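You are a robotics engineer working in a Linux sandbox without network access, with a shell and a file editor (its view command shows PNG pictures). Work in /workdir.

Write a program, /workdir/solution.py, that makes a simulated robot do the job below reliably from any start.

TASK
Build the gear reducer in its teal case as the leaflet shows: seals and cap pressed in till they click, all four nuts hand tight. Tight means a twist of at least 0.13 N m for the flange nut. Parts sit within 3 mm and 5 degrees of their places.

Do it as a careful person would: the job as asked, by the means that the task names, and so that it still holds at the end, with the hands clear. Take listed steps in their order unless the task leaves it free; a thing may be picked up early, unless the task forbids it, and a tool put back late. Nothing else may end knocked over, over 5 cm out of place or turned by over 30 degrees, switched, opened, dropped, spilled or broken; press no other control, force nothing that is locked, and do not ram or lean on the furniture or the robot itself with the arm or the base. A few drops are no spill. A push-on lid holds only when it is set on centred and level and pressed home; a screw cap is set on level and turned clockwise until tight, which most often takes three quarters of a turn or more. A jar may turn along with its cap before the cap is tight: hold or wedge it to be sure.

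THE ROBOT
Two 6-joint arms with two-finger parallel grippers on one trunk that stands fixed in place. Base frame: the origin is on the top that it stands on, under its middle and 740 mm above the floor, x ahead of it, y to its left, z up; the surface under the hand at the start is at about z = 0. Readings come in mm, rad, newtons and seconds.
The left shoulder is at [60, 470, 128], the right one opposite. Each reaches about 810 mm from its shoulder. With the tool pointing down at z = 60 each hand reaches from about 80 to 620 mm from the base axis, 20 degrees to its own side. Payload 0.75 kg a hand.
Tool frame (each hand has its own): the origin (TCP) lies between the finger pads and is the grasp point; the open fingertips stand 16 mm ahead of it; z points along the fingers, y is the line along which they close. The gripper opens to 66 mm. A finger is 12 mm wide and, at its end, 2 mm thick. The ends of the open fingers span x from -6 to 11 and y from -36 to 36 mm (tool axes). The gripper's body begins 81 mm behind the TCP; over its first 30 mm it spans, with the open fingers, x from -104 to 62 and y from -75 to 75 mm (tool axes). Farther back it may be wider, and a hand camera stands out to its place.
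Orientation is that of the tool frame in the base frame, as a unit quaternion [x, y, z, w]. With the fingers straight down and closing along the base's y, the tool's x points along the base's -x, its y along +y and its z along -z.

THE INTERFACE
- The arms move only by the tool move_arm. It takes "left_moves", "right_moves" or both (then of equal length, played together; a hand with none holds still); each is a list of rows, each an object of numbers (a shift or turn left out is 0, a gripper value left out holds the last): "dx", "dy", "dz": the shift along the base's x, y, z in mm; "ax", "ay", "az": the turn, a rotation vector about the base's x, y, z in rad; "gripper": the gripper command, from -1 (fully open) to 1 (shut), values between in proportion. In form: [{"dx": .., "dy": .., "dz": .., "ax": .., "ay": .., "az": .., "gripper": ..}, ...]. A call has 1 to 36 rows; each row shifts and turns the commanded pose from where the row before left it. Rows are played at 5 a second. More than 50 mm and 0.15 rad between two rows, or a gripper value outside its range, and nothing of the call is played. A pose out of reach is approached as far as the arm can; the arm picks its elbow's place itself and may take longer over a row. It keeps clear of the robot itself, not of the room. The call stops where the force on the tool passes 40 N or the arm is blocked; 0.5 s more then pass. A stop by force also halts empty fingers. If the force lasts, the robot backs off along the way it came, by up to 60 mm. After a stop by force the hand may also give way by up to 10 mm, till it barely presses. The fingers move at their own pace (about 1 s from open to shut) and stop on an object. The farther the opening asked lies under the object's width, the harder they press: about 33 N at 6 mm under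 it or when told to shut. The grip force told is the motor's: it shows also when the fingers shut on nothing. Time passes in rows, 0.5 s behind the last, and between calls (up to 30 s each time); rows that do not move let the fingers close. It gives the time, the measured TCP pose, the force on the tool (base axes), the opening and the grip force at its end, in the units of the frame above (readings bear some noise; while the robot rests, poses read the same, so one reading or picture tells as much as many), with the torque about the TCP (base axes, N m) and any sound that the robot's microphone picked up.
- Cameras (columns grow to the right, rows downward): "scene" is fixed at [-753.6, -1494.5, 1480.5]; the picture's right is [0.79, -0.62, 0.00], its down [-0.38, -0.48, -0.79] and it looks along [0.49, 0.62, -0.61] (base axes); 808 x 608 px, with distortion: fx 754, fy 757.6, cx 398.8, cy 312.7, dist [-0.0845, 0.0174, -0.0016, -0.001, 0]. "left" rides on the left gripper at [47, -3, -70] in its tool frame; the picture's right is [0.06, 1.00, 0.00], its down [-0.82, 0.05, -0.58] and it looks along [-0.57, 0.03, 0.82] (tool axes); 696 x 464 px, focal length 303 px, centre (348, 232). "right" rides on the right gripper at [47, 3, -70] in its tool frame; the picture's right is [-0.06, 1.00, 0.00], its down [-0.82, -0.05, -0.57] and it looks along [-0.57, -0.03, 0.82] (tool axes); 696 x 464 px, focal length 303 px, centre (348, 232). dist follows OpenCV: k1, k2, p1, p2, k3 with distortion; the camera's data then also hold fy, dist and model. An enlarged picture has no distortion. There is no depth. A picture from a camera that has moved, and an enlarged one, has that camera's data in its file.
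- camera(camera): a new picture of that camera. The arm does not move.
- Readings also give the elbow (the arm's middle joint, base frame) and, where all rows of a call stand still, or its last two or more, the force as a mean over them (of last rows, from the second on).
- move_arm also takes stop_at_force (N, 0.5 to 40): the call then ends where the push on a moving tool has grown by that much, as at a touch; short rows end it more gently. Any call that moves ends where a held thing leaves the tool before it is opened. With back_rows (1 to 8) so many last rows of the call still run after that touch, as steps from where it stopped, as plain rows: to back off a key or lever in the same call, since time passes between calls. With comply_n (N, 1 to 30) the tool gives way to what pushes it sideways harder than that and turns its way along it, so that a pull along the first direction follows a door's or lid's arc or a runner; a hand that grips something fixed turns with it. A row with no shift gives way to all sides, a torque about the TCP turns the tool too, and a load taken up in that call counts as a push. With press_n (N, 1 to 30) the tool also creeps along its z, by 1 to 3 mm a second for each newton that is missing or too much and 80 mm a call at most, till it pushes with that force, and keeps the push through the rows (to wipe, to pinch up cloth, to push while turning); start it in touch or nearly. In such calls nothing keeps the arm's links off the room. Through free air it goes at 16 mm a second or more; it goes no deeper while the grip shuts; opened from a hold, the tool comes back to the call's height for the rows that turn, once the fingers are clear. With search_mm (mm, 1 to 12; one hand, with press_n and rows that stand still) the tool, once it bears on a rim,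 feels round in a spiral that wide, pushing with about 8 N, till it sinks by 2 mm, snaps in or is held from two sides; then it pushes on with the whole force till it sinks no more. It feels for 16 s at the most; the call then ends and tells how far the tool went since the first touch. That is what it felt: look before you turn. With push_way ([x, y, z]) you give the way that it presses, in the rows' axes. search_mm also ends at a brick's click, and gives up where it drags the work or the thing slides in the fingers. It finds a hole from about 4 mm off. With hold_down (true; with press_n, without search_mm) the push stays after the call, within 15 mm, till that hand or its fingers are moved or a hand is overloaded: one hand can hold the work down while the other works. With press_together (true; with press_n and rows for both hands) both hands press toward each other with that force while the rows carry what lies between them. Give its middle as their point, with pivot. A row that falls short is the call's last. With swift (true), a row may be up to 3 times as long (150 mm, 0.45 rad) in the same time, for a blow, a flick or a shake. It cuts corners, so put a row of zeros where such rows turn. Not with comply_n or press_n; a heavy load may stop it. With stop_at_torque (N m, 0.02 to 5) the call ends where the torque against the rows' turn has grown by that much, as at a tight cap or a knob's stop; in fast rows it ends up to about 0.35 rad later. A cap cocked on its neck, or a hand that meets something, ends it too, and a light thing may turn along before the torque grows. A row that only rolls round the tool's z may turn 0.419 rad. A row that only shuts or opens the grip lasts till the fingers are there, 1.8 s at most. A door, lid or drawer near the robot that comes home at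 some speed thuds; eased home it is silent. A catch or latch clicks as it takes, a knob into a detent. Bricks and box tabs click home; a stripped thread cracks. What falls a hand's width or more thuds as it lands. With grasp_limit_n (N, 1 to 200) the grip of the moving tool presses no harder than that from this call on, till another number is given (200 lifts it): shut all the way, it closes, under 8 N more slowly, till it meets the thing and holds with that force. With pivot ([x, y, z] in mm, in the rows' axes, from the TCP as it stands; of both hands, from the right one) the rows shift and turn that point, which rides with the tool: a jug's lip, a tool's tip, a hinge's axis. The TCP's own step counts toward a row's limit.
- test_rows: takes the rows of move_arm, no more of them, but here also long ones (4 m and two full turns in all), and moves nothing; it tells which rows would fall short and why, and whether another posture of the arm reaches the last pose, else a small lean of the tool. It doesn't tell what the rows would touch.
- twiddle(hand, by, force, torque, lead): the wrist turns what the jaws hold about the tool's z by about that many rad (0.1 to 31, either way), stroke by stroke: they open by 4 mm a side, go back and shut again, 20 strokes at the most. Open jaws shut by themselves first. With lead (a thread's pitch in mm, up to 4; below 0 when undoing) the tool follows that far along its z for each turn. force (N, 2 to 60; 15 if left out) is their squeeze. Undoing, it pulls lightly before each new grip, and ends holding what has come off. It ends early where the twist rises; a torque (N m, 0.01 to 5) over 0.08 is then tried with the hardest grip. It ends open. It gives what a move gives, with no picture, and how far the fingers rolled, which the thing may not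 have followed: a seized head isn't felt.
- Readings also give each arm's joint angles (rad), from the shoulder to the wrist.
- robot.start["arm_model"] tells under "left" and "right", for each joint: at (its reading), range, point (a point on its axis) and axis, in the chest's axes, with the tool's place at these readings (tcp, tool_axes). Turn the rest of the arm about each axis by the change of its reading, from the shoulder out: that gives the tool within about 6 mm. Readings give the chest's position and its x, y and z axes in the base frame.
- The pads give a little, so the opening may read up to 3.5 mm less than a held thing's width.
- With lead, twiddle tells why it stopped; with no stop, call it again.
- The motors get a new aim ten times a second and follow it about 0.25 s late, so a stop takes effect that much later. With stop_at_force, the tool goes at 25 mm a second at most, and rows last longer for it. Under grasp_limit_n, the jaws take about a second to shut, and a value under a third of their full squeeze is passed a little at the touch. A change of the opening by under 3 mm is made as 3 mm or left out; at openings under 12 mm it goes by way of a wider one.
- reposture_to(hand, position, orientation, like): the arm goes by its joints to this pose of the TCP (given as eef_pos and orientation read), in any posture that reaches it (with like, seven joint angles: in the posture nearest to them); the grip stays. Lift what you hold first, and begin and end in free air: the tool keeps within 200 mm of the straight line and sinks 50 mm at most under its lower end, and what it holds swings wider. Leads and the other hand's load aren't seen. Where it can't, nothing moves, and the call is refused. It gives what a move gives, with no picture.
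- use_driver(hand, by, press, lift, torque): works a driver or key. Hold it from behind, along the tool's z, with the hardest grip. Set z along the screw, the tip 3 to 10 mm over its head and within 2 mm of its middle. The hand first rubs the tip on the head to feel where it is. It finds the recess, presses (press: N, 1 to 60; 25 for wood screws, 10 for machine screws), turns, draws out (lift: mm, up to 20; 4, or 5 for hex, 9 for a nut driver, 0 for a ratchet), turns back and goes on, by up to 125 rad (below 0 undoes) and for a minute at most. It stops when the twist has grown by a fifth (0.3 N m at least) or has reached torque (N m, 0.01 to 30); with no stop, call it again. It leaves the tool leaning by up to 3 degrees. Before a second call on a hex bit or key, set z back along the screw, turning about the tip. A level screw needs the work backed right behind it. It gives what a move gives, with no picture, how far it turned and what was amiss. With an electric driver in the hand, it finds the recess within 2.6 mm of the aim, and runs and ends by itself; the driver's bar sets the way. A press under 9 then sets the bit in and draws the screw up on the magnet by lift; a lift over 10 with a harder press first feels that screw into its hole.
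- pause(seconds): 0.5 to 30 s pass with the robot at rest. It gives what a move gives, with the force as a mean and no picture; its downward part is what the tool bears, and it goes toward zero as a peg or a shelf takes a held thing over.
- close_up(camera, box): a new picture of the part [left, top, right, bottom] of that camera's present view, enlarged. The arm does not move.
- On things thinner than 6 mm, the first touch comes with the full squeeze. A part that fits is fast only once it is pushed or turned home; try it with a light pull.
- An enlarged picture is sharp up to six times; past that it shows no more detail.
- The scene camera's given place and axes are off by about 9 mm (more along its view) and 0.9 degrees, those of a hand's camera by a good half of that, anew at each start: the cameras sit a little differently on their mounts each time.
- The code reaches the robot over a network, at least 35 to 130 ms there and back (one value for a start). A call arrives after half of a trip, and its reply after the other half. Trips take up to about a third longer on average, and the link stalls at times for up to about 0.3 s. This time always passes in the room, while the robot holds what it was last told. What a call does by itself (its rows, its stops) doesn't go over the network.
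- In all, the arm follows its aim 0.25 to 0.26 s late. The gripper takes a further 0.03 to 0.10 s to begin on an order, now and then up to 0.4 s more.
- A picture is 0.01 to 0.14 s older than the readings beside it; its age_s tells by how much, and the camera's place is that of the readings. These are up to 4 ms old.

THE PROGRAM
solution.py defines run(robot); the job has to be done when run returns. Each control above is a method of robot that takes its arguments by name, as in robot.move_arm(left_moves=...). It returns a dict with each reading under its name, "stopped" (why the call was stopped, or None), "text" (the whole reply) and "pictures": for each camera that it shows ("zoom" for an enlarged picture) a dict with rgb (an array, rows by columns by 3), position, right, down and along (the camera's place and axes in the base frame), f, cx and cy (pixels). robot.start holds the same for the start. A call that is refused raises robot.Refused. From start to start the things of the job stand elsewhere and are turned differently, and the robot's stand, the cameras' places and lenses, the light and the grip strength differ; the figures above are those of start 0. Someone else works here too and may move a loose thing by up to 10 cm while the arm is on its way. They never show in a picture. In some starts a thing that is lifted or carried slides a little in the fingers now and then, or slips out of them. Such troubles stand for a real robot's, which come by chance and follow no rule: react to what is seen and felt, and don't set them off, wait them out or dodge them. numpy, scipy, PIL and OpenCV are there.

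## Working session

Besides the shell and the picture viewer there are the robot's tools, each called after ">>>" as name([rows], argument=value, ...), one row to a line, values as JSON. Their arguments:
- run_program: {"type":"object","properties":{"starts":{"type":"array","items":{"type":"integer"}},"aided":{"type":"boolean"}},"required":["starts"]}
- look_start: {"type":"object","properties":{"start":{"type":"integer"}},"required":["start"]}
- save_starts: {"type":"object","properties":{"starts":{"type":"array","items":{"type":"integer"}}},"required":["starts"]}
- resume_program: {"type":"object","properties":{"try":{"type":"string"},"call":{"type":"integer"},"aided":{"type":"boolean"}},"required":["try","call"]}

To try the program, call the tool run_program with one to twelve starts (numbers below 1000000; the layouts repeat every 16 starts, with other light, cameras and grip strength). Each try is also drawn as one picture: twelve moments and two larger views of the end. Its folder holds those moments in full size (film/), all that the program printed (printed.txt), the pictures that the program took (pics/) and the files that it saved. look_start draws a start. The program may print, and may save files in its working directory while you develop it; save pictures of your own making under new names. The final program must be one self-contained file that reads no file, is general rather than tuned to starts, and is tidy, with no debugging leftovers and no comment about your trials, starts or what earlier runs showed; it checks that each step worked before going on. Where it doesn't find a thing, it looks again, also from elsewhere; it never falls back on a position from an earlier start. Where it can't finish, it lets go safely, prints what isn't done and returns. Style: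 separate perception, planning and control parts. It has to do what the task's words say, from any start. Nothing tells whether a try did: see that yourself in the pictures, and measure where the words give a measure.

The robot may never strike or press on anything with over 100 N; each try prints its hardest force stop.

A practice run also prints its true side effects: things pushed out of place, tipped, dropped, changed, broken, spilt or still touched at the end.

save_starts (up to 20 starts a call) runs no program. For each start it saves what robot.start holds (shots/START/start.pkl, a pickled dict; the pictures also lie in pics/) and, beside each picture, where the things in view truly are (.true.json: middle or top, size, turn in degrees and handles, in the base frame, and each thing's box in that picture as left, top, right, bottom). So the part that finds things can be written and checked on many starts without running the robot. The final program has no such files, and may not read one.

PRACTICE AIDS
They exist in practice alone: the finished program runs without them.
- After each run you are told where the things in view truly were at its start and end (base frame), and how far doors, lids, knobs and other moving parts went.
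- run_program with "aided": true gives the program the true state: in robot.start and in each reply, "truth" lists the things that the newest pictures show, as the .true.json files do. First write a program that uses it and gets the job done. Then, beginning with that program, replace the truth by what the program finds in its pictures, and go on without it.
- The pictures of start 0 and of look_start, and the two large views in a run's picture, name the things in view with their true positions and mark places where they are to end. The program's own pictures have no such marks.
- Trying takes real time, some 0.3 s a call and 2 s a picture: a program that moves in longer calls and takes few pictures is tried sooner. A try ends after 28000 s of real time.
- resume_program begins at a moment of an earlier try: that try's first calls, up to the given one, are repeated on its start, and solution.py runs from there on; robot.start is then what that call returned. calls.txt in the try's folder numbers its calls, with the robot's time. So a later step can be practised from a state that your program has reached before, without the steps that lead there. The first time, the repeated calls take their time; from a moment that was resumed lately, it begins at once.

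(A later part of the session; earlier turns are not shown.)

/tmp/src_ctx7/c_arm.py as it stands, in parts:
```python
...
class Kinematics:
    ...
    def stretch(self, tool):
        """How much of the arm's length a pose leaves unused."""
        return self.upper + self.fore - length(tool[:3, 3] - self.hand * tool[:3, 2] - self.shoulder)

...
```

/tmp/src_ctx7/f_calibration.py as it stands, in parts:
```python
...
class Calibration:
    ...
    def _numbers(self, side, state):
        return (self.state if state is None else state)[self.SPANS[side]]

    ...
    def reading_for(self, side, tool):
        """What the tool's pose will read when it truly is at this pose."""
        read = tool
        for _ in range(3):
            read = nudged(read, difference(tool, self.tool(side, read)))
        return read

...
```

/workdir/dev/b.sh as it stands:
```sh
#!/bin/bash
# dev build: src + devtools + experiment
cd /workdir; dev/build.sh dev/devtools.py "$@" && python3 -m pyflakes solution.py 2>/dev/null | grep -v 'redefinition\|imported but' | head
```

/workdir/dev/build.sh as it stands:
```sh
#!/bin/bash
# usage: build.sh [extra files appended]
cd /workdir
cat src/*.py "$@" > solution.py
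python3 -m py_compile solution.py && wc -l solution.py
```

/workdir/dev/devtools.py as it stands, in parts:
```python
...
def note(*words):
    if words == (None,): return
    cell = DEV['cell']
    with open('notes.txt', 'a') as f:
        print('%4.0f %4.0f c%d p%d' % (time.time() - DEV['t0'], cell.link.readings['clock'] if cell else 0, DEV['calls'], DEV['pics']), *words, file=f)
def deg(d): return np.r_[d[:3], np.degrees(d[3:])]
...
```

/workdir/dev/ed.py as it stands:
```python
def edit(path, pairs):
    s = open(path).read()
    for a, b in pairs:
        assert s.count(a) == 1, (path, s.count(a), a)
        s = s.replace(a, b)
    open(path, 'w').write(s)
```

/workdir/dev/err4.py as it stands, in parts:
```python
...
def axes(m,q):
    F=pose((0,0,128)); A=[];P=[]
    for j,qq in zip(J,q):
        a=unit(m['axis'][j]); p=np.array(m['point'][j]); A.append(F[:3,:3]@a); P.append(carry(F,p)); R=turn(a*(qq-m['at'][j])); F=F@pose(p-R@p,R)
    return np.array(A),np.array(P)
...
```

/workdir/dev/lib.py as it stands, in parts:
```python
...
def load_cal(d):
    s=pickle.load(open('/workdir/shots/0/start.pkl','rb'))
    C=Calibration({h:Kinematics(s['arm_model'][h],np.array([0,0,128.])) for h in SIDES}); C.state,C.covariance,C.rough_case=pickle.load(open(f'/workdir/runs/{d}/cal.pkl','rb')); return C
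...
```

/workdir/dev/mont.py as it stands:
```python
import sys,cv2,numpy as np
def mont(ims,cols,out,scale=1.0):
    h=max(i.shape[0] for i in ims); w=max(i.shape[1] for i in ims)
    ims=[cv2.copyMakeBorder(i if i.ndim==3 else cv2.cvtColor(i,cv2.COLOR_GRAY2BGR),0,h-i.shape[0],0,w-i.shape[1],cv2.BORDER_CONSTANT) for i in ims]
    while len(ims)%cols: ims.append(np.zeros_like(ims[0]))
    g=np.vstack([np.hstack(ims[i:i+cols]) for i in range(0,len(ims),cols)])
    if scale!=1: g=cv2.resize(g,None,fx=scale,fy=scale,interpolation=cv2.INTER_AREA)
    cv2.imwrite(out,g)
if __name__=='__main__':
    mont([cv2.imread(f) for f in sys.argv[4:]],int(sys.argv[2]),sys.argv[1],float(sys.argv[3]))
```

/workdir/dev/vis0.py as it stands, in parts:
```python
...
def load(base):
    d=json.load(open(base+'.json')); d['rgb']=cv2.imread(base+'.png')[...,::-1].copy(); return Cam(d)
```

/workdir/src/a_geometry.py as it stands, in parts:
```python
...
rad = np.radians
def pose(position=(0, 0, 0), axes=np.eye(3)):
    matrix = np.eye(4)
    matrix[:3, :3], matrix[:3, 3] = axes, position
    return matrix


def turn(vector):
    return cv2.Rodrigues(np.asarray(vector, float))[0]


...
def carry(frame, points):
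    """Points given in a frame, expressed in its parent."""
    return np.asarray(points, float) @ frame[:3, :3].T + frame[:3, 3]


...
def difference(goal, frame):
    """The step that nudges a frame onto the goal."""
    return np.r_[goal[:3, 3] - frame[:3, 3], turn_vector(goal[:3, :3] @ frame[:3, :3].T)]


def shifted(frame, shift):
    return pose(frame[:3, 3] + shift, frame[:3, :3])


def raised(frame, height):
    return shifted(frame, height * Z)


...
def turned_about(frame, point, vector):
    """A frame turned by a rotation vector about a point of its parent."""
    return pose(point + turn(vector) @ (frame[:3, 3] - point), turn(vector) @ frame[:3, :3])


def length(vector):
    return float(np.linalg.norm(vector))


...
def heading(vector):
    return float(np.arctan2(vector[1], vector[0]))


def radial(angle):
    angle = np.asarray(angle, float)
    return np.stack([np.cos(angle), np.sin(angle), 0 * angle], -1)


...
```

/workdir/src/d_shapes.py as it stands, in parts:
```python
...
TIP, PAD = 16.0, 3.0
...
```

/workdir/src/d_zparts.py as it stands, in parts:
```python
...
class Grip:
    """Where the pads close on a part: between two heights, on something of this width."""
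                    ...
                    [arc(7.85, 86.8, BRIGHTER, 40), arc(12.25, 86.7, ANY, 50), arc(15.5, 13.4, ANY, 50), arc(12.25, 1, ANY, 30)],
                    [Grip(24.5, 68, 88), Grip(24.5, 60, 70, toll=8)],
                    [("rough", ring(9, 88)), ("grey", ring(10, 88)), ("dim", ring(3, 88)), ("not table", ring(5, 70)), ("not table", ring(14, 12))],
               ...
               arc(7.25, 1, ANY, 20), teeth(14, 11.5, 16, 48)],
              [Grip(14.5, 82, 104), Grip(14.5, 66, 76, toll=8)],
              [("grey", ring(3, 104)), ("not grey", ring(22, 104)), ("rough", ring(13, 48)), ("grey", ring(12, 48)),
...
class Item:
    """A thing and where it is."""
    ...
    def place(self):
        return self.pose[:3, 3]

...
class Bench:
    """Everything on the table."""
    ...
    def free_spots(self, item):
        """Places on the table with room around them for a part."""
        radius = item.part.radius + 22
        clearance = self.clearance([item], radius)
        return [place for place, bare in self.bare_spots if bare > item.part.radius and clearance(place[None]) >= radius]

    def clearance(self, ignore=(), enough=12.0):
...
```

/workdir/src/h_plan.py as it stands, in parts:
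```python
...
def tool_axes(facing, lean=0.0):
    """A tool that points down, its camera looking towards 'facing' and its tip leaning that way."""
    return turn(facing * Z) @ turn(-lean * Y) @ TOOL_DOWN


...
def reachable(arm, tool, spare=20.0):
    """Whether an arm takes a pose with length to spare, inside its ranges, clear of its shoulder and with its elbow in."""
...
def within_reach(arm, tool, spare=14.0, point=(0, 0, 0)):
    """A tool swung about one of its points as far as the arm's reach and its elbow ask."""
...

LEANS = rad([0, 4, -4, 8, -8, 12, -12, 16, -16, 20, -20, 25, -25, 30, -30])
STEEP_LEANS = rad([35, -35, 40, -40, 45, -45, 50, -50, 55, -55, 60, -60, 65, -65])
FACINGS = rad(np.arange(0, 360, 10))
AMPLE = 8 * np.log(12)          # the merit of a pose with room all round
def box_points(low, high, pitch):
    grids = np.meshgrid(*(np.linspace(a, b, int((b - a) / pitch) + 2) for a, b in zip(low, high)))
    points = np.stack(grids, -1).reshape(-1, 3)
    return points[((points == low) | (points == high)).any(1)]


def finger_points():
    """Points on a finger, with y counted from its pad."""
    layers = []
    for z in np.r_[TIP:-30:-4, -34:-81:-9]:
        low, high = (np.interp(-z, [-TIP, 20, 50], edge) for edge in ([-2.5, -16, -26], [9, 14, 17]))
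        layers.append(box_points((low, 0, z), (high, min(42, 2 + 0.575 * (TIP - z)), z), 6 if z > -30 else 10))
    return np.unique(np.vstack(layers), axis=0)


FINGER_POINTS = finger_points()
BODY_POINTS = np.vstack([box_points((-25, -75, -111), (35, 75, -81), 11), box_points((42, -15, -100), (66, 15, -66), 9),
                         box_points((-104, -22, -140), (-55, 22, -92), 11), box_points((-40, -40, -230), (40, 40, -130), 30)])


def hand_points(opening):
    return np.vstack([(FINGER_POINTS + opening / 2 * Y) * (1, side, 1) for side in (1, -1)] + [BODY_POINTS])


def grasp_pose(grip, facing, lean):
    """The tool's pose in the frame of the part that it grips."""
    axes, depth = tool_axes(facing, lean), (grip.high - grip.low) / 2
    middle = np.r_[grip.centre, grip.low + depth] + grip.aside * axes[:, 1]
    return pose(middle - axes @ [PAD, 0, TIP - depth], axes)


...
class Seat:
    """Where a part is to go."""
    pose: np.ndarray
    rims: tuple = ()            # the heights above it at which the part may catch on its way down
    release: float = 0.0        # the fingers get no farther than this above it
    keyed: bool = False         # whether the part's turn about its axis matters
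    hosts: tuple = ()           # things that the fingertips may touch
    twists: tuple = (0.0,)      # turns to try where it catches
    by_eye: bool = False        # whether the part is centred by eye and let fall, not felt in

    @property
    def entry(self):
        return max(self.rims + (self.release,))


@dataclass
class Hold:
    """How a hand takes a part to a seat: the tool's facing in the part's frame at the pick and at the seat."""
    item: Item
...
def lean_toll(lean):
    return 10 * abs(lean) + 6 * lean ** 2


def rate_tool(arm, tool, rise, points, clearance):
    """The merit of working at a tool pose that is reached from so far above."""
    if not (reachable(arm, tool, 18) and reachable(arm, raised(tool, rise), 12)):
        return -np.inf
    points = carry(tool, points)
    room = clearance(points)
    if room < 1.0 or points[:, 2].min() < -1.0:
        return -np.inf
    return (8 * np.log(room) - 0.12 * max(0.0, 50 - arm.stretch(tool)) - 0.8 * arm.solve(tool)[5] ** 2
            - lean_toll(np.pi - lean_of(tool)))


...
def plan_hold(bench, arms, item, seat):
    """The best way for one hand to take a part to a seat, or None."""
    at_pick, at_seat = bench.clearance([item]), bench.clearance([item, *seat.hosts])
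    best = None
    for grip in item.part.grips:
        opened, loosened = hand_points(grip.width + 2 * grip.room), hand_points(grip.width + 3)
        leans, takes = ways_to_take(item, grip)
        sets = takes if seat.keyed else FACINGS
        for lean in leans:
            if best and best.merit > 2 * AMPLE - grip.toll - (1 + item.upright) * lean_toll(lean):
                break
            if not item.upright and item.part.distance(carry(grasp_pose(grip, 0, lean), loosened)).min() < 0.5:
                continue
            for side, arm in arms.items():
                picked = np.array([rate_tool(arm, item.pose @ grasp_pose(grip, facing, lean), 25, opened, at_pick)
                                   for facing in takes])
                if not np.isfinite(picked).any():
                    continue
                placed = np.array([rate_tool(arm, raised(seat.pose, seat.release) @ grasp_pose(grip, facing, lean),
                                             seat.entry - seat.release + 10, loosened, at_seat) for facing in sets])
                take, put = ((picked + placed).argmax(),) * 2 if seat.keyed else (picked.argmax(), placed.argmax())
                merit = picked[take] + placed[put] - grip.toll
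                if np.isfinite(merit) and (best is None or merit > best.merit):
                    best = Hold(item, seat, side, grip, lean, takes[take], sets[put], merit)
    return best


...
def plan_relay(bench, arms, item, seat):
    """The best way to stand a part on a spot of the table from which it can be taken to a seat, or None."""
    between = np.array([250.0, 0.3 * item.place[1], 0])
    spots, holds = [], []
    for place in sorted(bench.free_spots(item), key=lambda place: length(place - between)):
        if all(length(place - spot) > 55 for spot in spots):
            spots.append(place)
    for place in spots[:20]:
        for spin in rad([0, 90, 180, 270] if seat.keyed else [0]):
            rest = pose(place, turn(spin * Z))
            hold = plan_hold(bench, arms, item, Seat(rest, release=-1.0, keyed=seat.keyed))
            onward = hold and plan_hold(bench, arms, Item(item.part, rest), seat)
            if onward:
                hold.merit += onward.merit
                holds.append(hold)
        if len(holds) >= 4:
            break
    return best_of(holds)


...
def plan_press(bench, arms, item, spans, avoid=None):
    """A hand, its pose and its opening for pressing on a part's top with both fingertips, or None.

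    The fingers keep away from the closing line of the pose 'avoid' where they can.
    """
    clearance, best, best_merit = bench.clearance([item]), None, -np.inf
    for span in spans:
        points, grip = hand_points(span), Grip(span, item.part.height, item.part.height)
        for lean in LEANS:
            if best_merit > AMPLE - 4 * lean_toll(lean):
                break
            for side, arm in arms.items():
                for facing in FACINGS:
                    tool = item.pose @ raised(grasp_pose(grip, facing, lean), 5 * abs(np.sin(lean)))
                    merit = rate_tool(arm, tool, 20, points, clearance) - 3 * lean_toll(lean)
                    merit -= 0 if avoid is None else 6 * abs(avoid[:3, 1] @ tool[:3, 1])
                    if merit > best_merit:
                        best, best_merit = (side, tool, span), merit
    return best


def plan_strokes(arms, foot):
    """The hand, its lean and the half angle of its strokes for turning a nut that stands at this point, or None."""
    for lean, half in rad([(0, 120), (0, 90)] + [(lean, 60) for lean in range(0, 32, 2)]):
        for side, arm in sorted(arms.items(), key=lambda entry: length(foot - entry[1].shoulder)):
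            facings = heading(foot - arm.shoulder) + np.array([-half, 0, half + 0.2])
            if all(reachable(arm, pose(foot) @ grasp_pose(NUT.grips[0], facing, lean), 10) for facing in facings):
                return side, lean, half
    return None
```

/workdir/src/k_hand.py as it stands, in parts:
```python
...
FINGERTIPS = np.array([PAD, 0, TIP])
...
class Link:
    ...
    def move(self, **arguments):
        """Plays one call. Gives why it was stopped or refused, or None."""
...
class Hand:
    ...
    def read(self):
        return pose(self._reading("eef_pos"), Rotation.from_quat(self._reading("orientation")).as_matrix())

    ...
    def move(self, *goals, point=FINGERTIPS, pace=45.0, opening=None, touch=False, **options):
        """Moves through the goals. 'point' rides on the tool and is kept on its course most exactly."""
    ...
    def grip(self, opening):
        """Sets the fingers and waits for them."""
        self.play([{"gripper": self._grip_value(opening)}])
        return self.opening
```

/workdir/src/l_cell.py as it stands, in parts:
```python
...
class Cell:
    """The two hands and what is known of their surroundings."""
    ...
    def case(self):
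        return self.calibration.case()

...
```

View /workdir/pics/a.png

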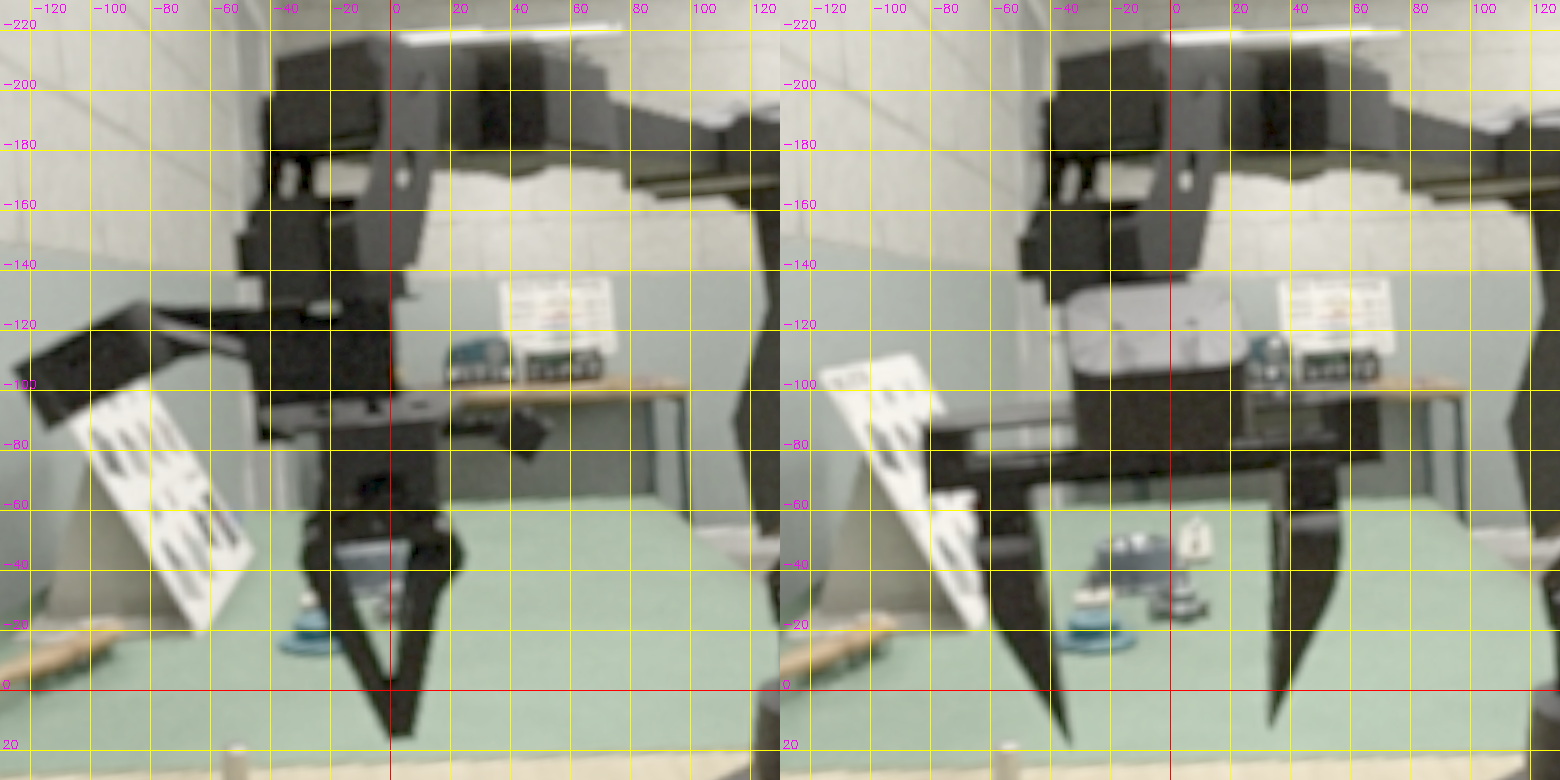

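```bash
cd /workdir; cat > /tmp/e.py <<'EOF'
exec(open('/workdir/dev/ed.py').read())
edit('src/h_plan.py', [
('''LEANS = rad([0, 4, -4, 8, -8, 12, -12, 16, -16, 20, -20, 25, -25, 30, -30])
STEEP_LEANS = rad([35, -35, 40, -40, 45, -45, 50, -50, 55, -55, 60, -60, 65, -65])
''', '''LEANS = rad([0] + [side * lean for lean in (4, 8, 12, 16, 20, 24, 28, 32, 36, 40, 45, 50) for side in (1, -1)])
STEEP_LEANS = rad([side * lean for lean in range(55, 116, 5) for side in (1, -1)])
'''),
('''    for z in np.r_[TIP:-30:-4, -34:-81:-9]:
        low, high = (np.interp(-z, [-TIP, 20, 50], edge) for edge in ([-2.5, -16, -26], [9, 14, 17]))
        layers.append(box_points((low, 0, z), (high, min(42, 2 + 0.575 * (TIP - z)), z), 6 if z > -30 else 10))
''', '''    for z in np.r_[TIP:-30:-4, -35:-73:-6]:
        low, high, back = (np.interp(-z, [-TIP, 20, 45, 56], edge)
                           for edge in ([-2.5, -16, -25, -19], [8.5, 17, 26, 19], [2, 22, 27, 27]))
        layers.append(box_points((low, 0, z), (high, back, z), 6 if z > -30 else 9))
'''),
('''BODY_POINTS = np.vstack([box_points((-25, -75, -111), (35, 75, -81), 11), box_points((42, -15, -100), (66, 15, -66), 9),
                         box_points((-104, -22, -140), (-55, 22, -92), 11), box_points((-40, -40, -230), (40, 40, -130), 30)])
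''', '''BODY_POINTS = np.vstack([box_points((-19, -76, -97), (19, 76, -73), 8), box_points((-34, -70, -97), (26, 70, -88), 10),
                         box_points((20, -13, -95), (62, 13, -68), 8), box_points((-112, -23, -130), (-45, 23, -88), 9),
                         box_points((-45, -32, -230), (25, 32, -100), 25)])
'''),
('''    middle = np.r_[grip.centre, grip.low + depth] + grip.aside * axes[:, 1]
''', '''    corner = depth * np.cos(lean) + 5.5 * abs(np.sin(lean))
    middle = np.r_[grip.centre, grip.low + max(depth, corner - 1)] + grip.aside * axes[:, 1]
'''),
('''reachable(arm, tool, 18) and reachable(arm, raised(tool, rise), 12)''', '''reachable(arm, tool, 13) and reachable(arm, raised(tool, rise), 9)'''),
('''0.12 * max(0.0, 50 - arm.stretch(tool))''', '''0.003 * max(0.0, 50 - arm.stretch(tool)) ** 2'''),
('''loosened)).min() < 0.5:''', '''loosened)).min() < 0.3:'''),
('''hand_points(grip.width + 2 * grip.room), hand_points(grip.width + 3)''', '''hand_points(grip.width + 2 * grip.room), hand_points(grip.width + 3)'''),
('''    """The best way to stand a part on a spot of the table from which it can be taken to a seat, or None."""
''', '''    """The best way to put a part on a spot of the table from which it can be taken to a seat, or None.

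    A shaft that has fallen over is laid down as it lay, only turned.
    """
    keyed = seat.keyed or not item.upright
'''),
('''        for spin in rad([0, 90, 180, 270] if seat.keyed else [0]):
            rest = pose(place, turn(spin * Z))
            hold = plan_hold(bench, arms, item, Seat(rest, release=-1.0, keyed=seat.keyed))
            onward = hold and plan_hold(bench, arms, Item(item.part, rest), seat)
''', '''        for spin in rad(np.arange(0, 360, 60) if keyed else [0]):
            rest = pose(place, turn(spin * Z))
            if not item.upright:
                rest = pose(place - turn(spin * Z) @ (item.middle * (1, 1, 0)), rest[:3, :3]) @ item.pose
            hold = plan_hold(bench, arms, item, Seat(rest, release=-1.0, keyed=keyed))
            onward = hold and plan_hold(bench, arms, Item(item.part, rest), seat)
'''),
('''    for lean, half in rad([(0, 120), (0, 90)] + [(lean, 60) for lean in range(0, 32, 2)]):''',
 '''    for lean, half in rad([(0, 120), (0, 90)] + [(lean, 60) for lean in range(0, 14, 2)] + [(lean, 30) for lean in range(0, 32, 2)]):'''),
('''        for lean in LEANS:
            if best_merit > AMPLE - 4 * lean_toll(lean):''', '''        for lean in LEANS[:13]:
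            if best_merit > AMPLE - 4 * lean_toll(lean):'''),
('''item.pose @ raised(grasp_pose(grip, facing, lean), 5 * abs(np.sin(lean)))''', '''item.pose @ grasp_pose(grip, facing, lean)'''),
])
edit('src/d_zparts.py', [
('''    @property
    def hull(self):
        return carry(self.pose, self.part.hull)
''', '''    @property
    def middle(self):
        return carry(self.pose, self.part.height / 2 * Z)

    @property
    def hull(self):
        return carry(self.pose, self.part.hull)
'''),
('''        radius = item.part.radius + 22
        clearance = self.clearance([item], radius)
        return [place for place, bare in self.bare_spots if bare > item.part.radius and clearance(place[None]) >= radius]
''', '''        radius = np.linalg.norm((item.hull - item.middle)[:, :2], axis=1).max()
        clearance = self.clearance([item], radius + 22)
        return [place for place, bare in self.bare_spots if bare > radius and clearance(place[None]) >= radius + 22]
'''),
('''[Grip(14.5, 82, 104), Grip(14.5, 66, 76, toll=8)]''', '''[Grip(14.5, 82, 104), Grip(14.5, 62, 72, toll=8)]'''),
('''[Grip(24.5, 68, 88), Grip(24.5, 60, 70, toll=8)]''', '''[Grip(24.5, 68, 88), Grip(24.5, 42, 52, toll=8)]'''),
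])
EOF
python /tmp/e.py; sed -i 's/if h is None: out.append(.!!NONE .+st.name); it=items\[0\]; break/if h is None: out.append("!!NONE "+st.name+" %.0fs"%t); it=items[0] if items else Item(st.part,frame); B.loose+=[it]*(not items); break/' dev/t_plan.py
(OMP_NUM_THREADS=1 python dev/t_plan.py 19 20 17 21 > /tmp/s1.txt 2>&1 &  OMP_NUM_THREADS=1 python dev/t_plan.py 22 27 28 23 > /tmp/s2.txt 2>&1; wait); cat /tmp/s1.txt /tmp/s2.txt
```

```text
== 19 [409. -11.]
large bea:r l0 m32 toll6; small bea:l l0 m24 toll6 8s; layshaft:r l45 m23; input pin:r l20 m30; gasket:l l4 m24; cover:l l16 m30; small bea:r l8 m35 3s; small bea:r RELAY[516.   4.]->[240.  10.] l24 m44 toll6 15s; small sea:r l20 m25; press cap lean 8; nut:r l0 m24; strokes ('r', 0, 120); nut:r l20 m23; strokes ('r', 10, 60); strokes ('l', 0, 120); nut:l l12 m26; strokes ('l', 10, 30)
== 20 [417. -10.]
large bea:r l0 m32 toll6; small bea:l l0 m27 toll6 12s; hollow sh:l l24 m26; wheel:l l28 m14; !!NONE sleeve 12s; input pin:r l20 m29; gasket:l l8 m23; cover:l l16 m29; small bea:r l12 m34; !!NOPRESS layshaft's bearing in the cover; small sea:r l20 m24; press cap lean 8; strokes ('r', 0, 120); nut:r l16 m24; strokes ('r', 8, 30); strokes ('l', 0, 120); !!NONE nut 4 4s; strokes ('l', 12, 30)
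== 17 [417. -15.]
large bea:r l0 m32 toll6; small bea:l l0 m26 toll6 12s; wheel:r l16 m26; input pin:r l20 m29; gasket:l l8 m22; cover:l l16 m29; small sea:r l20 m24; press cap lean 8; strokes ('r', 0, 120); nut:r l12 m27; strokes ('r', 6, 30); strokes ('l', 0, 120); nut:l l16 m25; strokes ('l', 14, 30)
== 21 [363.  44.]
large bea:l l0 m32 toll6 4s; small bea:r l16 m11 toll6 8s; layshaft:r l12 m33; input pin:r l24 m26; gasket:l l4 m24; small bea:r l12 m32; small bea:r l24 m27; small sea:r l24 m22; nut:r l0 m32 4s; strokes ('r', 0, 120); nut:r l12 m27; strokes ('r', 8, 30); nut:l l8 m23; strokes ('l', 0, 120); nut:l l16 m10; strokes ('l', 0, 120)
== 22 [366.  -7.]
large bea:r l0 m32 toll6 3s; small bea:l l0 m26 toll6 10s; wheel:l l20 m24; !!NONE input pinion 6s; gasket:l l12 m18; small bea:r l12 m32; strokes ('r', 0, 120); strokes ('r', 0, 120); strokes ('l', 0, 120); strokes ('l', 0, 120)
== 27 [406. -10.]
large bea:r l0 m32 toll6; small bea:l l0 m27 toll6 13s; !!NONE hollow shaft 0s; wheel:l l24 m21; input pin:r l20 m30; gasket:l l8 m23; cover:l l12 m31; small bea:r l20 m30; press cap lean 8; strokes ('r', 0, 120); strokes ('r', 10, 60); strokes ('l', 0, 120); !!NONE nut 4 5s; strokes ('l', 10, 30)
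== 28 [414. -12.]
large bea:r l0 m32 toll6; small bea:l l8 m21 toll6 9s; wheel:l l28 m19; input pin:r l20 m29; gasket:l l4 m23; cover:l l16 m29; small bea:r l20 m25; small sea:r l20 m24; press cap lean 8; strokes ('r', 0, 120); nut:r l12 m27; strokes ('r', 12, 60); nut:r l12 m27; strokes ('l', 0, 120); nut:r l24 m18; strokes ('l', 12, 30)
== 23 [408. -10.]
large bea:r l0 m32 toll6 3s; small bea:r l12 m19 toll6 10s; wheel:l l24 m19; sleeve:l RELAY[517.  59.]->[240.  10.] l12 m60 4s; input pin:r l20 m30; gasket:l l8 m23; cover:l l16 m30; small bea:r l20 m25; small sea:r l20 m25; press cap lean 7; strokes ('r', 0, 120); strokes ('r', 10, 60); strokes ('l', 0, 120); nut:l l12 m26; strokes ('l', 10, 30)
```

```bash
cd /workdir; cat > /tmp/t.py <<'EOF'
exec(open('/workdir/dev/lib.py').read())
PARTS = {v.name: v for v in list(globals().values()) if isinstance(v, Part)}
arms=load_cal('010_start0').arms
def bench(s):
    D=pickle.load(open(f'/workdir/dev/bench_{s}.pkl','rb'))
    B=Bench(D['case'],[Item(PARTS[n],F) for n,F in D['fx']]); B.loose=[Item(PARTS[n],F) for n,F in D['loose']]; B.bare_spots=D['bare']; return B
for s,xy in ((20,(517,37)),(20,(535,-41)),(27,(518,-34)),(19,(516,4))):
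    B=bench(s); it=min(B.loose,key=lambda i:length(i.place[:2]-xy)); B.loose=[it]; cl=B.clearance([it]); g=it.part.grips[0]; pts=hand_points(g.width+2*5)
    print(s,it.part.name,it.place,(it.place-B.case.place)[:2],round(np.degrees(heading(it.pose[:3,0]))))
    for roll in (0,5,10,15,20):
        res=[]
        for side,arm in arms.items():
            for f in range(0,360,5):
                for lean in range(-60,61,3):
                    for r in {roll,-roll}:
                        T=pose(it.place)@grasp_pose(g,rad(f),rad(lean)); T=turned_about(T,carry(T,FINGERTIPS),rad(r)*radial(rad(f)))
                        if arm.stretch(T)<13 or arm.stretch(T)>30 or not reachable(arm,T,13): continue
                        res.append((round(cl(carry(T,pts)),1),side,f,lean,r))
        res.sort(reverse=True); print('  ',roll,[(float(a),b[0],c,d,e) for a,b,c,d,e in res[:4]])
EOF
python /tmp/t.py
```

```text
20 sleeve [517.38  36.97  -0.64] [100.57  47.45] 0
   0 [(-0.5, 'l', 170, -15, 0), (-1.2, 'l', 340, 15, 0), (-1.3, 'l', 175, -15, 0), (-1.4, 'l', 15, 27, 0)]
   5 [(1.6, 'l', 340, 12, -5), (1.1, 'l', 345, 12, -5), (0.9, 'l', 350, 12, -5), (-0.0, 'l', 170, -12, 5)]
   10 [(4.4, 'l', 350, 9, -10), (3.7, 'l', 350, 12, -10), (3.3, 'l', 345, 12, -10), (3.1, 'l', 355, 9, -10)]
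   15 [(9.3, 'l', 175, -3, 15), (6.8, 'l', 180, -3, 15), (6.2, 'l', 355, 9, -15), (6.1, 'l', 175, -6, 15)]
   20 [(9.4, 'l', 175, 0, 20), (8.6, 'l', 170, -3, 20), (8.4, 'l', 175, -3, 20), (8.1, 'l', 165, -3, 20)]
20 nut [534.71 -41.46  -0.09] [117.9  -30.98] -15
   0 [(1.5, 'l', 295, 36, 0), (1.5, 'l', 290, 36, 0), (-0.6, 'l', 285, 39, 0), (-0.7, 'r', 205, -18, 0)]
   5 [(4.1, 'l', 295, 36, -5), (2.2, 'l', 295, 39, -5), (1.9, 'l', 290, 39, -5), (0.8, 'r', 45, 18, 5)]
   10 [(3.2, 'l', 300, 36, -10), (1.4, 'l', 295, 42, -10), (1.1, 'l', 300, 39, -10), (0.8, 'r', 350, 12, 10)]
   15 [(0.7, 'r', 190, -9, -15), (0.4, 'r', 50, 21, 15), (0.2, 'r', 200, -9, -15), (0.2, 'r', 170, -9, -15)]
   20 [(4.1, 'r', 145, 15, -20), (3.7, 'r', 140, 18, -20), (2.6, 'r', 135, 21, -20), (2.4, 'r', 150, 12, -20)]
27 nut [518.05 -34.06  -0.08] [112.05 -24.39] 15
   0 [(5.4, 'l', 290, 30, 0), (2.6, 'l', 295, 30, 0), (2.2, 'l', 295, 33, 0), (1.9, 'r', 55, 15, 0)]
   5 [(6.7, 'l', 295, 30, -5), (4.3, 'l', 295, 33, -5), (2.8, 'r', 50, 15, 5), (2.7, 'l', 285, 30, 5)]
   10 [(4.0, 'l', 295, 33, -10), (3.7, 'r', 45, 15, 10), (2.8, 'r', 50, 15, 10), (2.0, 'l', 300, 33, -10)]
   15 [(1.9, 'l', 300, 33, -15), (1.6, 'l', 300, 36, -15), (1.2, 'r', 50, 18, 15), (1.1, 'r', 230, -15, -15)]
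   20 [(2.6, 'r', 150, 18, -20), (2.2, 'r', 150, 15, -20), (1.4, 'r', 195, -3, -20), (1.3, 'r', 185, 0, -20)]
19 small bearing [515.88   4.43  -0.68] [107.37  15.1 ] 0
   0 [(-1.6, 'r', 85, 27, 0), (-1.7, 'l', 350, 27, 0), (-1.8, 'r', 85, 30, 0), (-1.8, 'l', 350, 24, 0)]
   5 [(-0.6, 'l', 90, -33, 5), (-0.7, 'l', 270, 36, -5), (-0.8, 'r', 260, -27, -5), (-0.8, 'r', 80, 30, 5)]
   10 [(2.4, 'l', 320, 18, -10), (0.8, 'l', 325, 18, -10), (0.2, 'l', 320, 21, -10), (-0.3, 'l', 175, -15, 10)]
   15 [(4.7, 'l', 320, 18, -15), (1.9, 'l', 325, 18, -15), (1.4, 'l', 310, 21, -15), (1.3, 'r', 15, 15, 15)]
   20 [(3.1, 'l', 315, 21, -20), (2.2, 'l', 310, 21, -20), (1.9, 'l', 320, 21, -20), (1.7, 'l', 310, 24, -20)]
```

```bash
cd /workdir; cat > dev/exp_reach.py <<'EOF'

def run(robot):
    cell = Cell(robot)
    R = cell.hands['right']; arm = R.arm
    globals()['within_reach'] = lambda arm, tool, *a: tool
    def at_stretch(s, z, way):
        F = pose([0, 0, z], tool_axes(way, 0.2))
        r = 700
        while True:
            F[:2, 3] = (arm.shoulder + r * radial(way))[:2]
            if arm.stretch(F) >= s: return F
            r -= 0.1
    R.move(at_stretch(30, 200, -0.1))
    for z in (130, 70):
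        for s in (20, 12, 8, 5, 3, 2, 1, 0.3):
            for rep in range(2):
                G = at_stretch(s, z, -0.1)
                R.move(raised(at_stretch(s + 8, z, -0.1), 8), pace=8)
                R.move(G, pace=5)
                note(z, s, 'stretch %.1f' % arm.stretch(R.read), deg(difference(R.read, G)), R.force, np.array(cell.link.readings['right_joint angles'])[[1, 3]])
EOF
dev/b.sh dev/exp_reach.py
```

```text
2594 solution.py
```

>>> run_program(starts=[1], aided=true)

```text
start 1: the program ran to its end; ended at 97 s after 65 calls; force stops 0; side effects: none; picture: runs/042_start1/film.png
truly, at the start (base frame, mm): small ball bearing middle [218.0, -321.0, 6.0], turned -48.0 degrees; small ball bearing middle [91.0, -186.0, 6.0], turned 10.0 degrees; large ball bearing middle [189.0, -414.0, 6.0], turned -106.0 degrees; small ball bearing middle [231.0, 17.0, 6.0], turned -39.0 degrees; small ball bearing middle [77.0, -124.0, 6.0], turned -49.0 degrees; large ball bearing middle [297.0, -187.0, 6.0], turned 86.0 degrees; input pinion shaft middle [577.0, -307.0, 52.0], turned 108.0 degrees; layshaft gear middle [415.0, -478.0, 34.0], turned 163.0 degrees; bronze output wheel middle [181.0, 151.0, 13.0], turned -154.0 degrees; spacer sleeve middle [231.0, -53.0, 8.0], turned -171.0 degrees; green gasket middle [305.0, 344.0, 11.0], turned -90.0 degrees; gear case cover middle [475.0, 251.0, 12.0], turned -90.0 degrees; small oil seal middle [299.0, -252.0, 4.0], turned -109.0 degrees; blind cap middle [393.0, -191.0, 4.0], turned 27.0 degrees; large oil seal middle [417.0, -311.0, 4.0], turned 18.0 degrees; flange nut middle [107.0, 3.0, 6.0], turned 139.0 degrees
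truly, at the end (base frame, mm): small ball bearing middle [218.0, -321.0, 6.0], turned -48.0 degrees; small ball bearing middle [91.0, -186.0, 6.0], turned 10.0 degrees; large ball bearing middle [189.0, -414.0, 6.0], turned -106.0 degrees; small ball bearing middle [231.0, 17.0, 6.0], turned -39.0 degrees; small ball bearing middle [77.0, -124.0, 6.0], turned -49.0 degrees; large ball bearing middle [297.0, -187.0, 6.0], turned 86.0 degrees; hollow output shaft middle [264.0, -429.0, 44.0], turned 69.0 degrees; input pinion shaft middle [577.0, -307.0, 52.0], turned 108.0 degrees; layshaft gear middle [415.0, -478.0, 34.0], turned 163.0 degrees; bronze output wheel middle [181.0, 151.0, 13.0], turned -154.0 degrees; spacer sleeve middle [231.0, -53.0, 8.0], turned -171.0 degrees; green gasket middle [305.0, 344.0, 11.0], turned -90.0 degrees; gear case cover middle [475.0, 251.0, 12.0], turned -90.0 degrees; small oil seal middle [299.0, -252.0, 4.0], turned -109.0 degrees; blind cap middle [393.0, -191.0, 4.0], turned 27.0 degrees; large oil seal middle [417.0, -311.0, 4.0], turned 18.0 degrees
```

```bash
cd /workdir; cat runs/042_start1/notes.txt | sed 's/  */ /g' | cut -c1-260
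```

```text
 3 6 c3 p0 130 20 stretch 21.1 [-0.75 1.11 -2.7 0. 0.2 0.08] [-6.4 0.5 -1.5] [0.77 0.73]
 4 9 c5 p0 130 20 stretch 19.8 [ 0.45 -0.79 1.9 -0.02 -0.26 0.09] [-7.6 0.3 -2.5] [0.78 0.71]
 6 12 c7 p0 130 12 stretch 12.9 [-0. 0.16 0.3 -0.02 -0.26 0.09] [-8.1 0.7 -1.9] [0.83 0.6 ]
 7 15 c9 p0 130 12 stretch 12.9 [-2.1 0.16 0.3 -0.1 0.32 -0.04] [-7.7 0. -2.1] [0.83 0.61]
 9 18 c11 p0 130 8 stretch 9.8 [-2.58 0.49 0.2 0.01 0.2 -0.03] [-6.9 0.9 -2.9] [0.86 0.56]
 11 20 c13 p0 130 8 stretch 7.6 [ 0.42 -1.91 3.8 -0.25 -0.37 -0.06] [-5.1 0.5 0.1] [0.88 0.51]
 12 23 c15 p0 130 5 stretch 5.9 [ 0.23 0.71 0.8 0.1 -0.39 -0.02] [-2.4 -0.3 -0.5] [0.91 0.47]
 14 26 c17 p0 130 5 stretch 6.4 [-2.87 0.21 3.2 0.04 0.08 -0.37] [-1.9 0.5 0.3] [0.89 0.48]
 15 28 c19 p0 130 3 stretch 3.6 [ 0.44 0.62 8.1 0.03 -1.07 0.32] [ 0.8 -0.8 0.7] [0.92 0.41]
 17 32 c21 p0 130 3 stretch 3.6 [ 0.64 -0.78 5.2 -0.26 -0.83 -0.17] [2.6 0.1 1.8] [0.93 0.4 ]
 18 34 c23 p0 130 2 stretch 1.8 [ 0.35 2.22 -0.6 0.19 0.07 0.45] [ 3.6 -0.7 0.8] [0.98 0.33]
 20 37 c25 p0 130 2 stretch 2.6 [ 0.05 -0.08 5.9 -0.25 -0.71 -0.17] [1.2 0. 1.3] [0.94 0.38]
 21 40 c27 p0 130 1 stretch 3.0 [ 0.85 1.13 -7. 0.35 -0.16 -0.11] [ 5.1 -0.7 1.3] [0.96 0.39]
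 24 44 c29 p0 130 1 stretch 2.9 [-0.95 1.53 -3.4 -0.01 0.08 0.08] [-3.1 -0.2 -0.1] [0.96 0.37]
 25 46 c31 p0 130 0.3 stretch 1.3 [-0.04 -0.9 4.6 0.17 -0.74 0.22] [2.3 0.2 1.1] [0.98 0.3 ]
 27 50 c33 p0 130 0.3 stretch 1.8 [-0.64 1.5 -3. 0.1 0.08 0.21] [ 0. -0.2 1.6] [0.97 0.35]
 29 53 c35 p0 70 20 stretch 18.3 [ 4.24 0.11 10.9 -0.4 -1.4 -0.18] [ 3.3 -0.6 0.7] [0.88 0.69]
 31 56 c37 p0 70 20 stretch 18.9 [-0.86 -1.29 -1.8 -0.09 0.66 0.07] [-7. 1. -1.2] [0.9 0.69]
 33 59 c39 p0 70 12 stretch 11.8 [ 0.08 0.84 8. -0.03 -0.5 0.08] [-7.8 0.8 -0.8] [0.93 0.59]
 35 62 c41 p0 70 12 stretch 13.4 [-0.52 0.64 0.1 -0.05 -0.26 0.31] [-8.7 0.5 -0.8] [0.93 0.61]
 37 65 c43 p0 70 8 stretch 8.7 [ 0.1 0.25 3.9 -0.06 -0.48 0.31] [-7.6 0.6 -1.4] [0.97 0.53]
 38 67 c45 p0 70 8 stretch 8.7 [-1.1 0.25 2.2 0.14 -0.04 -0.25] [-7.3 0.8 -0.8] [0.97 0.53]
 40 70 c47 p0 70 5 stretch 6.1 [-0.58 0.45 1.9 0.21 -0.27 0.11] [-6.3 0.8 -0.4] [1. 0.47]
 41 73 c49 p0 70 5 stretch 5.6 [ 0.12 -1.85 4.1 -0.34 -0.48 -0.29] [-7.2 0.2 -1.1] [1. 0.47]
 43 76 c51 p0 70 3 stretch 1.9 [ 1.73 -1.84 4.5 -0.17 -0.49 0.3 ] [ 3.9 -0.2 0.1] [1.06 0.36]
 44 79 c53 p0 70 3 stretch 3.0 [ 2.13 -0.04 7.4 -0.06 -1.07 0.08] [3. 0.3 1.3] [1.04 0.37]
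 46 82 c55 p0 70 2 stretch 3.0 [-0.36 0.06 10. -0.26 -0.83 -0.17] [ 1.9 -0.8 1.8] [1.03 0.39]
 48 84 c57 p0 70 2 stretch 1.8 [ 0.54 0.56 -2. 0.14 0.08 -0.25] [ 3.8 0.9 -0.2] [1.08 0.34]
 49 88 c59 p0 70 1 stretch 2.6 [ 0.04 -0.83 7.1 -0.3 -0.94 0.17] [ 0.8 -0.6 2.2] [1.05 0.37]
 51 90 c61 p0 70 1 stretch 0.9 [ -1.36 -0.43 -11.1 -0.15 1.13 -0.28] [ 2.7 -0.3 0.2] [1.12 0.27]
 53 94 c63 p0 70 0.3 stretch 3.1 [-0.46 -1.66 1.8 -0.24 -0.83 -0.28] [1.5 0. 1.1] [1.04 0.39]
 54 96 c65 p0 70 0.3 stretch 1.4 [-0.86 0.64 3.4 -0.15 -0.25 0.19] [ 2. -1.1 1. ] [1.08 0.32]
```

```bash
cd /workdir; cat > /tmp/t.py <<'EOF'
exec(open('/workdir/dev/lib.py').read())
for s in (16,17,18,19,20,21,22,23,24,26,27,28):
    C=load_cal('028_start%d'%s); o=[]
    for side,arm in C.arms.items():
        p=carry(C.case(),[100,0,10]); T=within_reach(arm,pose(p,tool_axes(heading(p-arm.shoulder))),10)
        n=C._numbers(side,None); sh=n[6:9]+n[12:21].reshape(3,3)@(C.case()[:3,3]-C.MIDDLE)
        o.append('%s true %.1f read %.1f shifted %.1f'%(side,arm.stretch(T),arm.stretch(C.reading_for(side,T)),arm.stretch(shifted(T,-sh))))
    print(s,C.case()[:2,3],o)
EOF
python /tmp/t.py
```

```text
16 [407.46 -11.63] ['left true 10.5 read 7.9 shifted 9.3', 'right true 11.0 read 12.9 shifted 13.1']
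17 [417.2  -14.53] ['left true 11.1 read 14.5 shifted 15.0', 'right true 10.5 read 8.7 shifted 8.8']
18 [362.93 -12.24] ['left true 10.1 read 8.1 shifted 8.9', 'right true 11.7 read 11.4 shifted 11.5']
19 [408.51 -10.67] ['left true 11.2 read 13.3 shifted 13.0', 'right true 10.6 read 10.8 shifted 10.4']
20 [416.81 -10.48] ['left true 11.0 read 10.4 shifted 11.0', 'right true 11.3 read 10.2 shifted 9.6']
21 [363.33  44.04] ['left true 14.0 read 14.3 shifted 14.9', 'right true 11.0 read 14.2 shifted 14.8']
22 [365.88  -7.47] ['left true 10.9 read 12.6 shifted 13.2', 'right true 10.6 read 12.4 shifted 13.1']
23 [408.45 -10.37] ['left true 10.7 read 7.3 shifted 7.8', 'right true 11.1 read 12.3 shifted 12.4']
24 [411.3  -10.46] ['left true 10.8 read 11.2 shifted 11.9', 'right true 10.6 read 11.7 shifted 12.0']
26 [358.82  39.44] ['left true 13.2 read 15.9 shifted 16.4', 'right true 11.1 read 15.2 shifted 14.8']
27 [406.    -9.67] ['left true 10.6 read 10.6 shifted 10.8', 'right true 11.2 read 10.5 shifted 10.3']
28 [414.12 -11.7 ] ['left true 10.2 read 9.5 shifted 10.0', 'right true 10.6 read 9.7 shifted 9.9']
```

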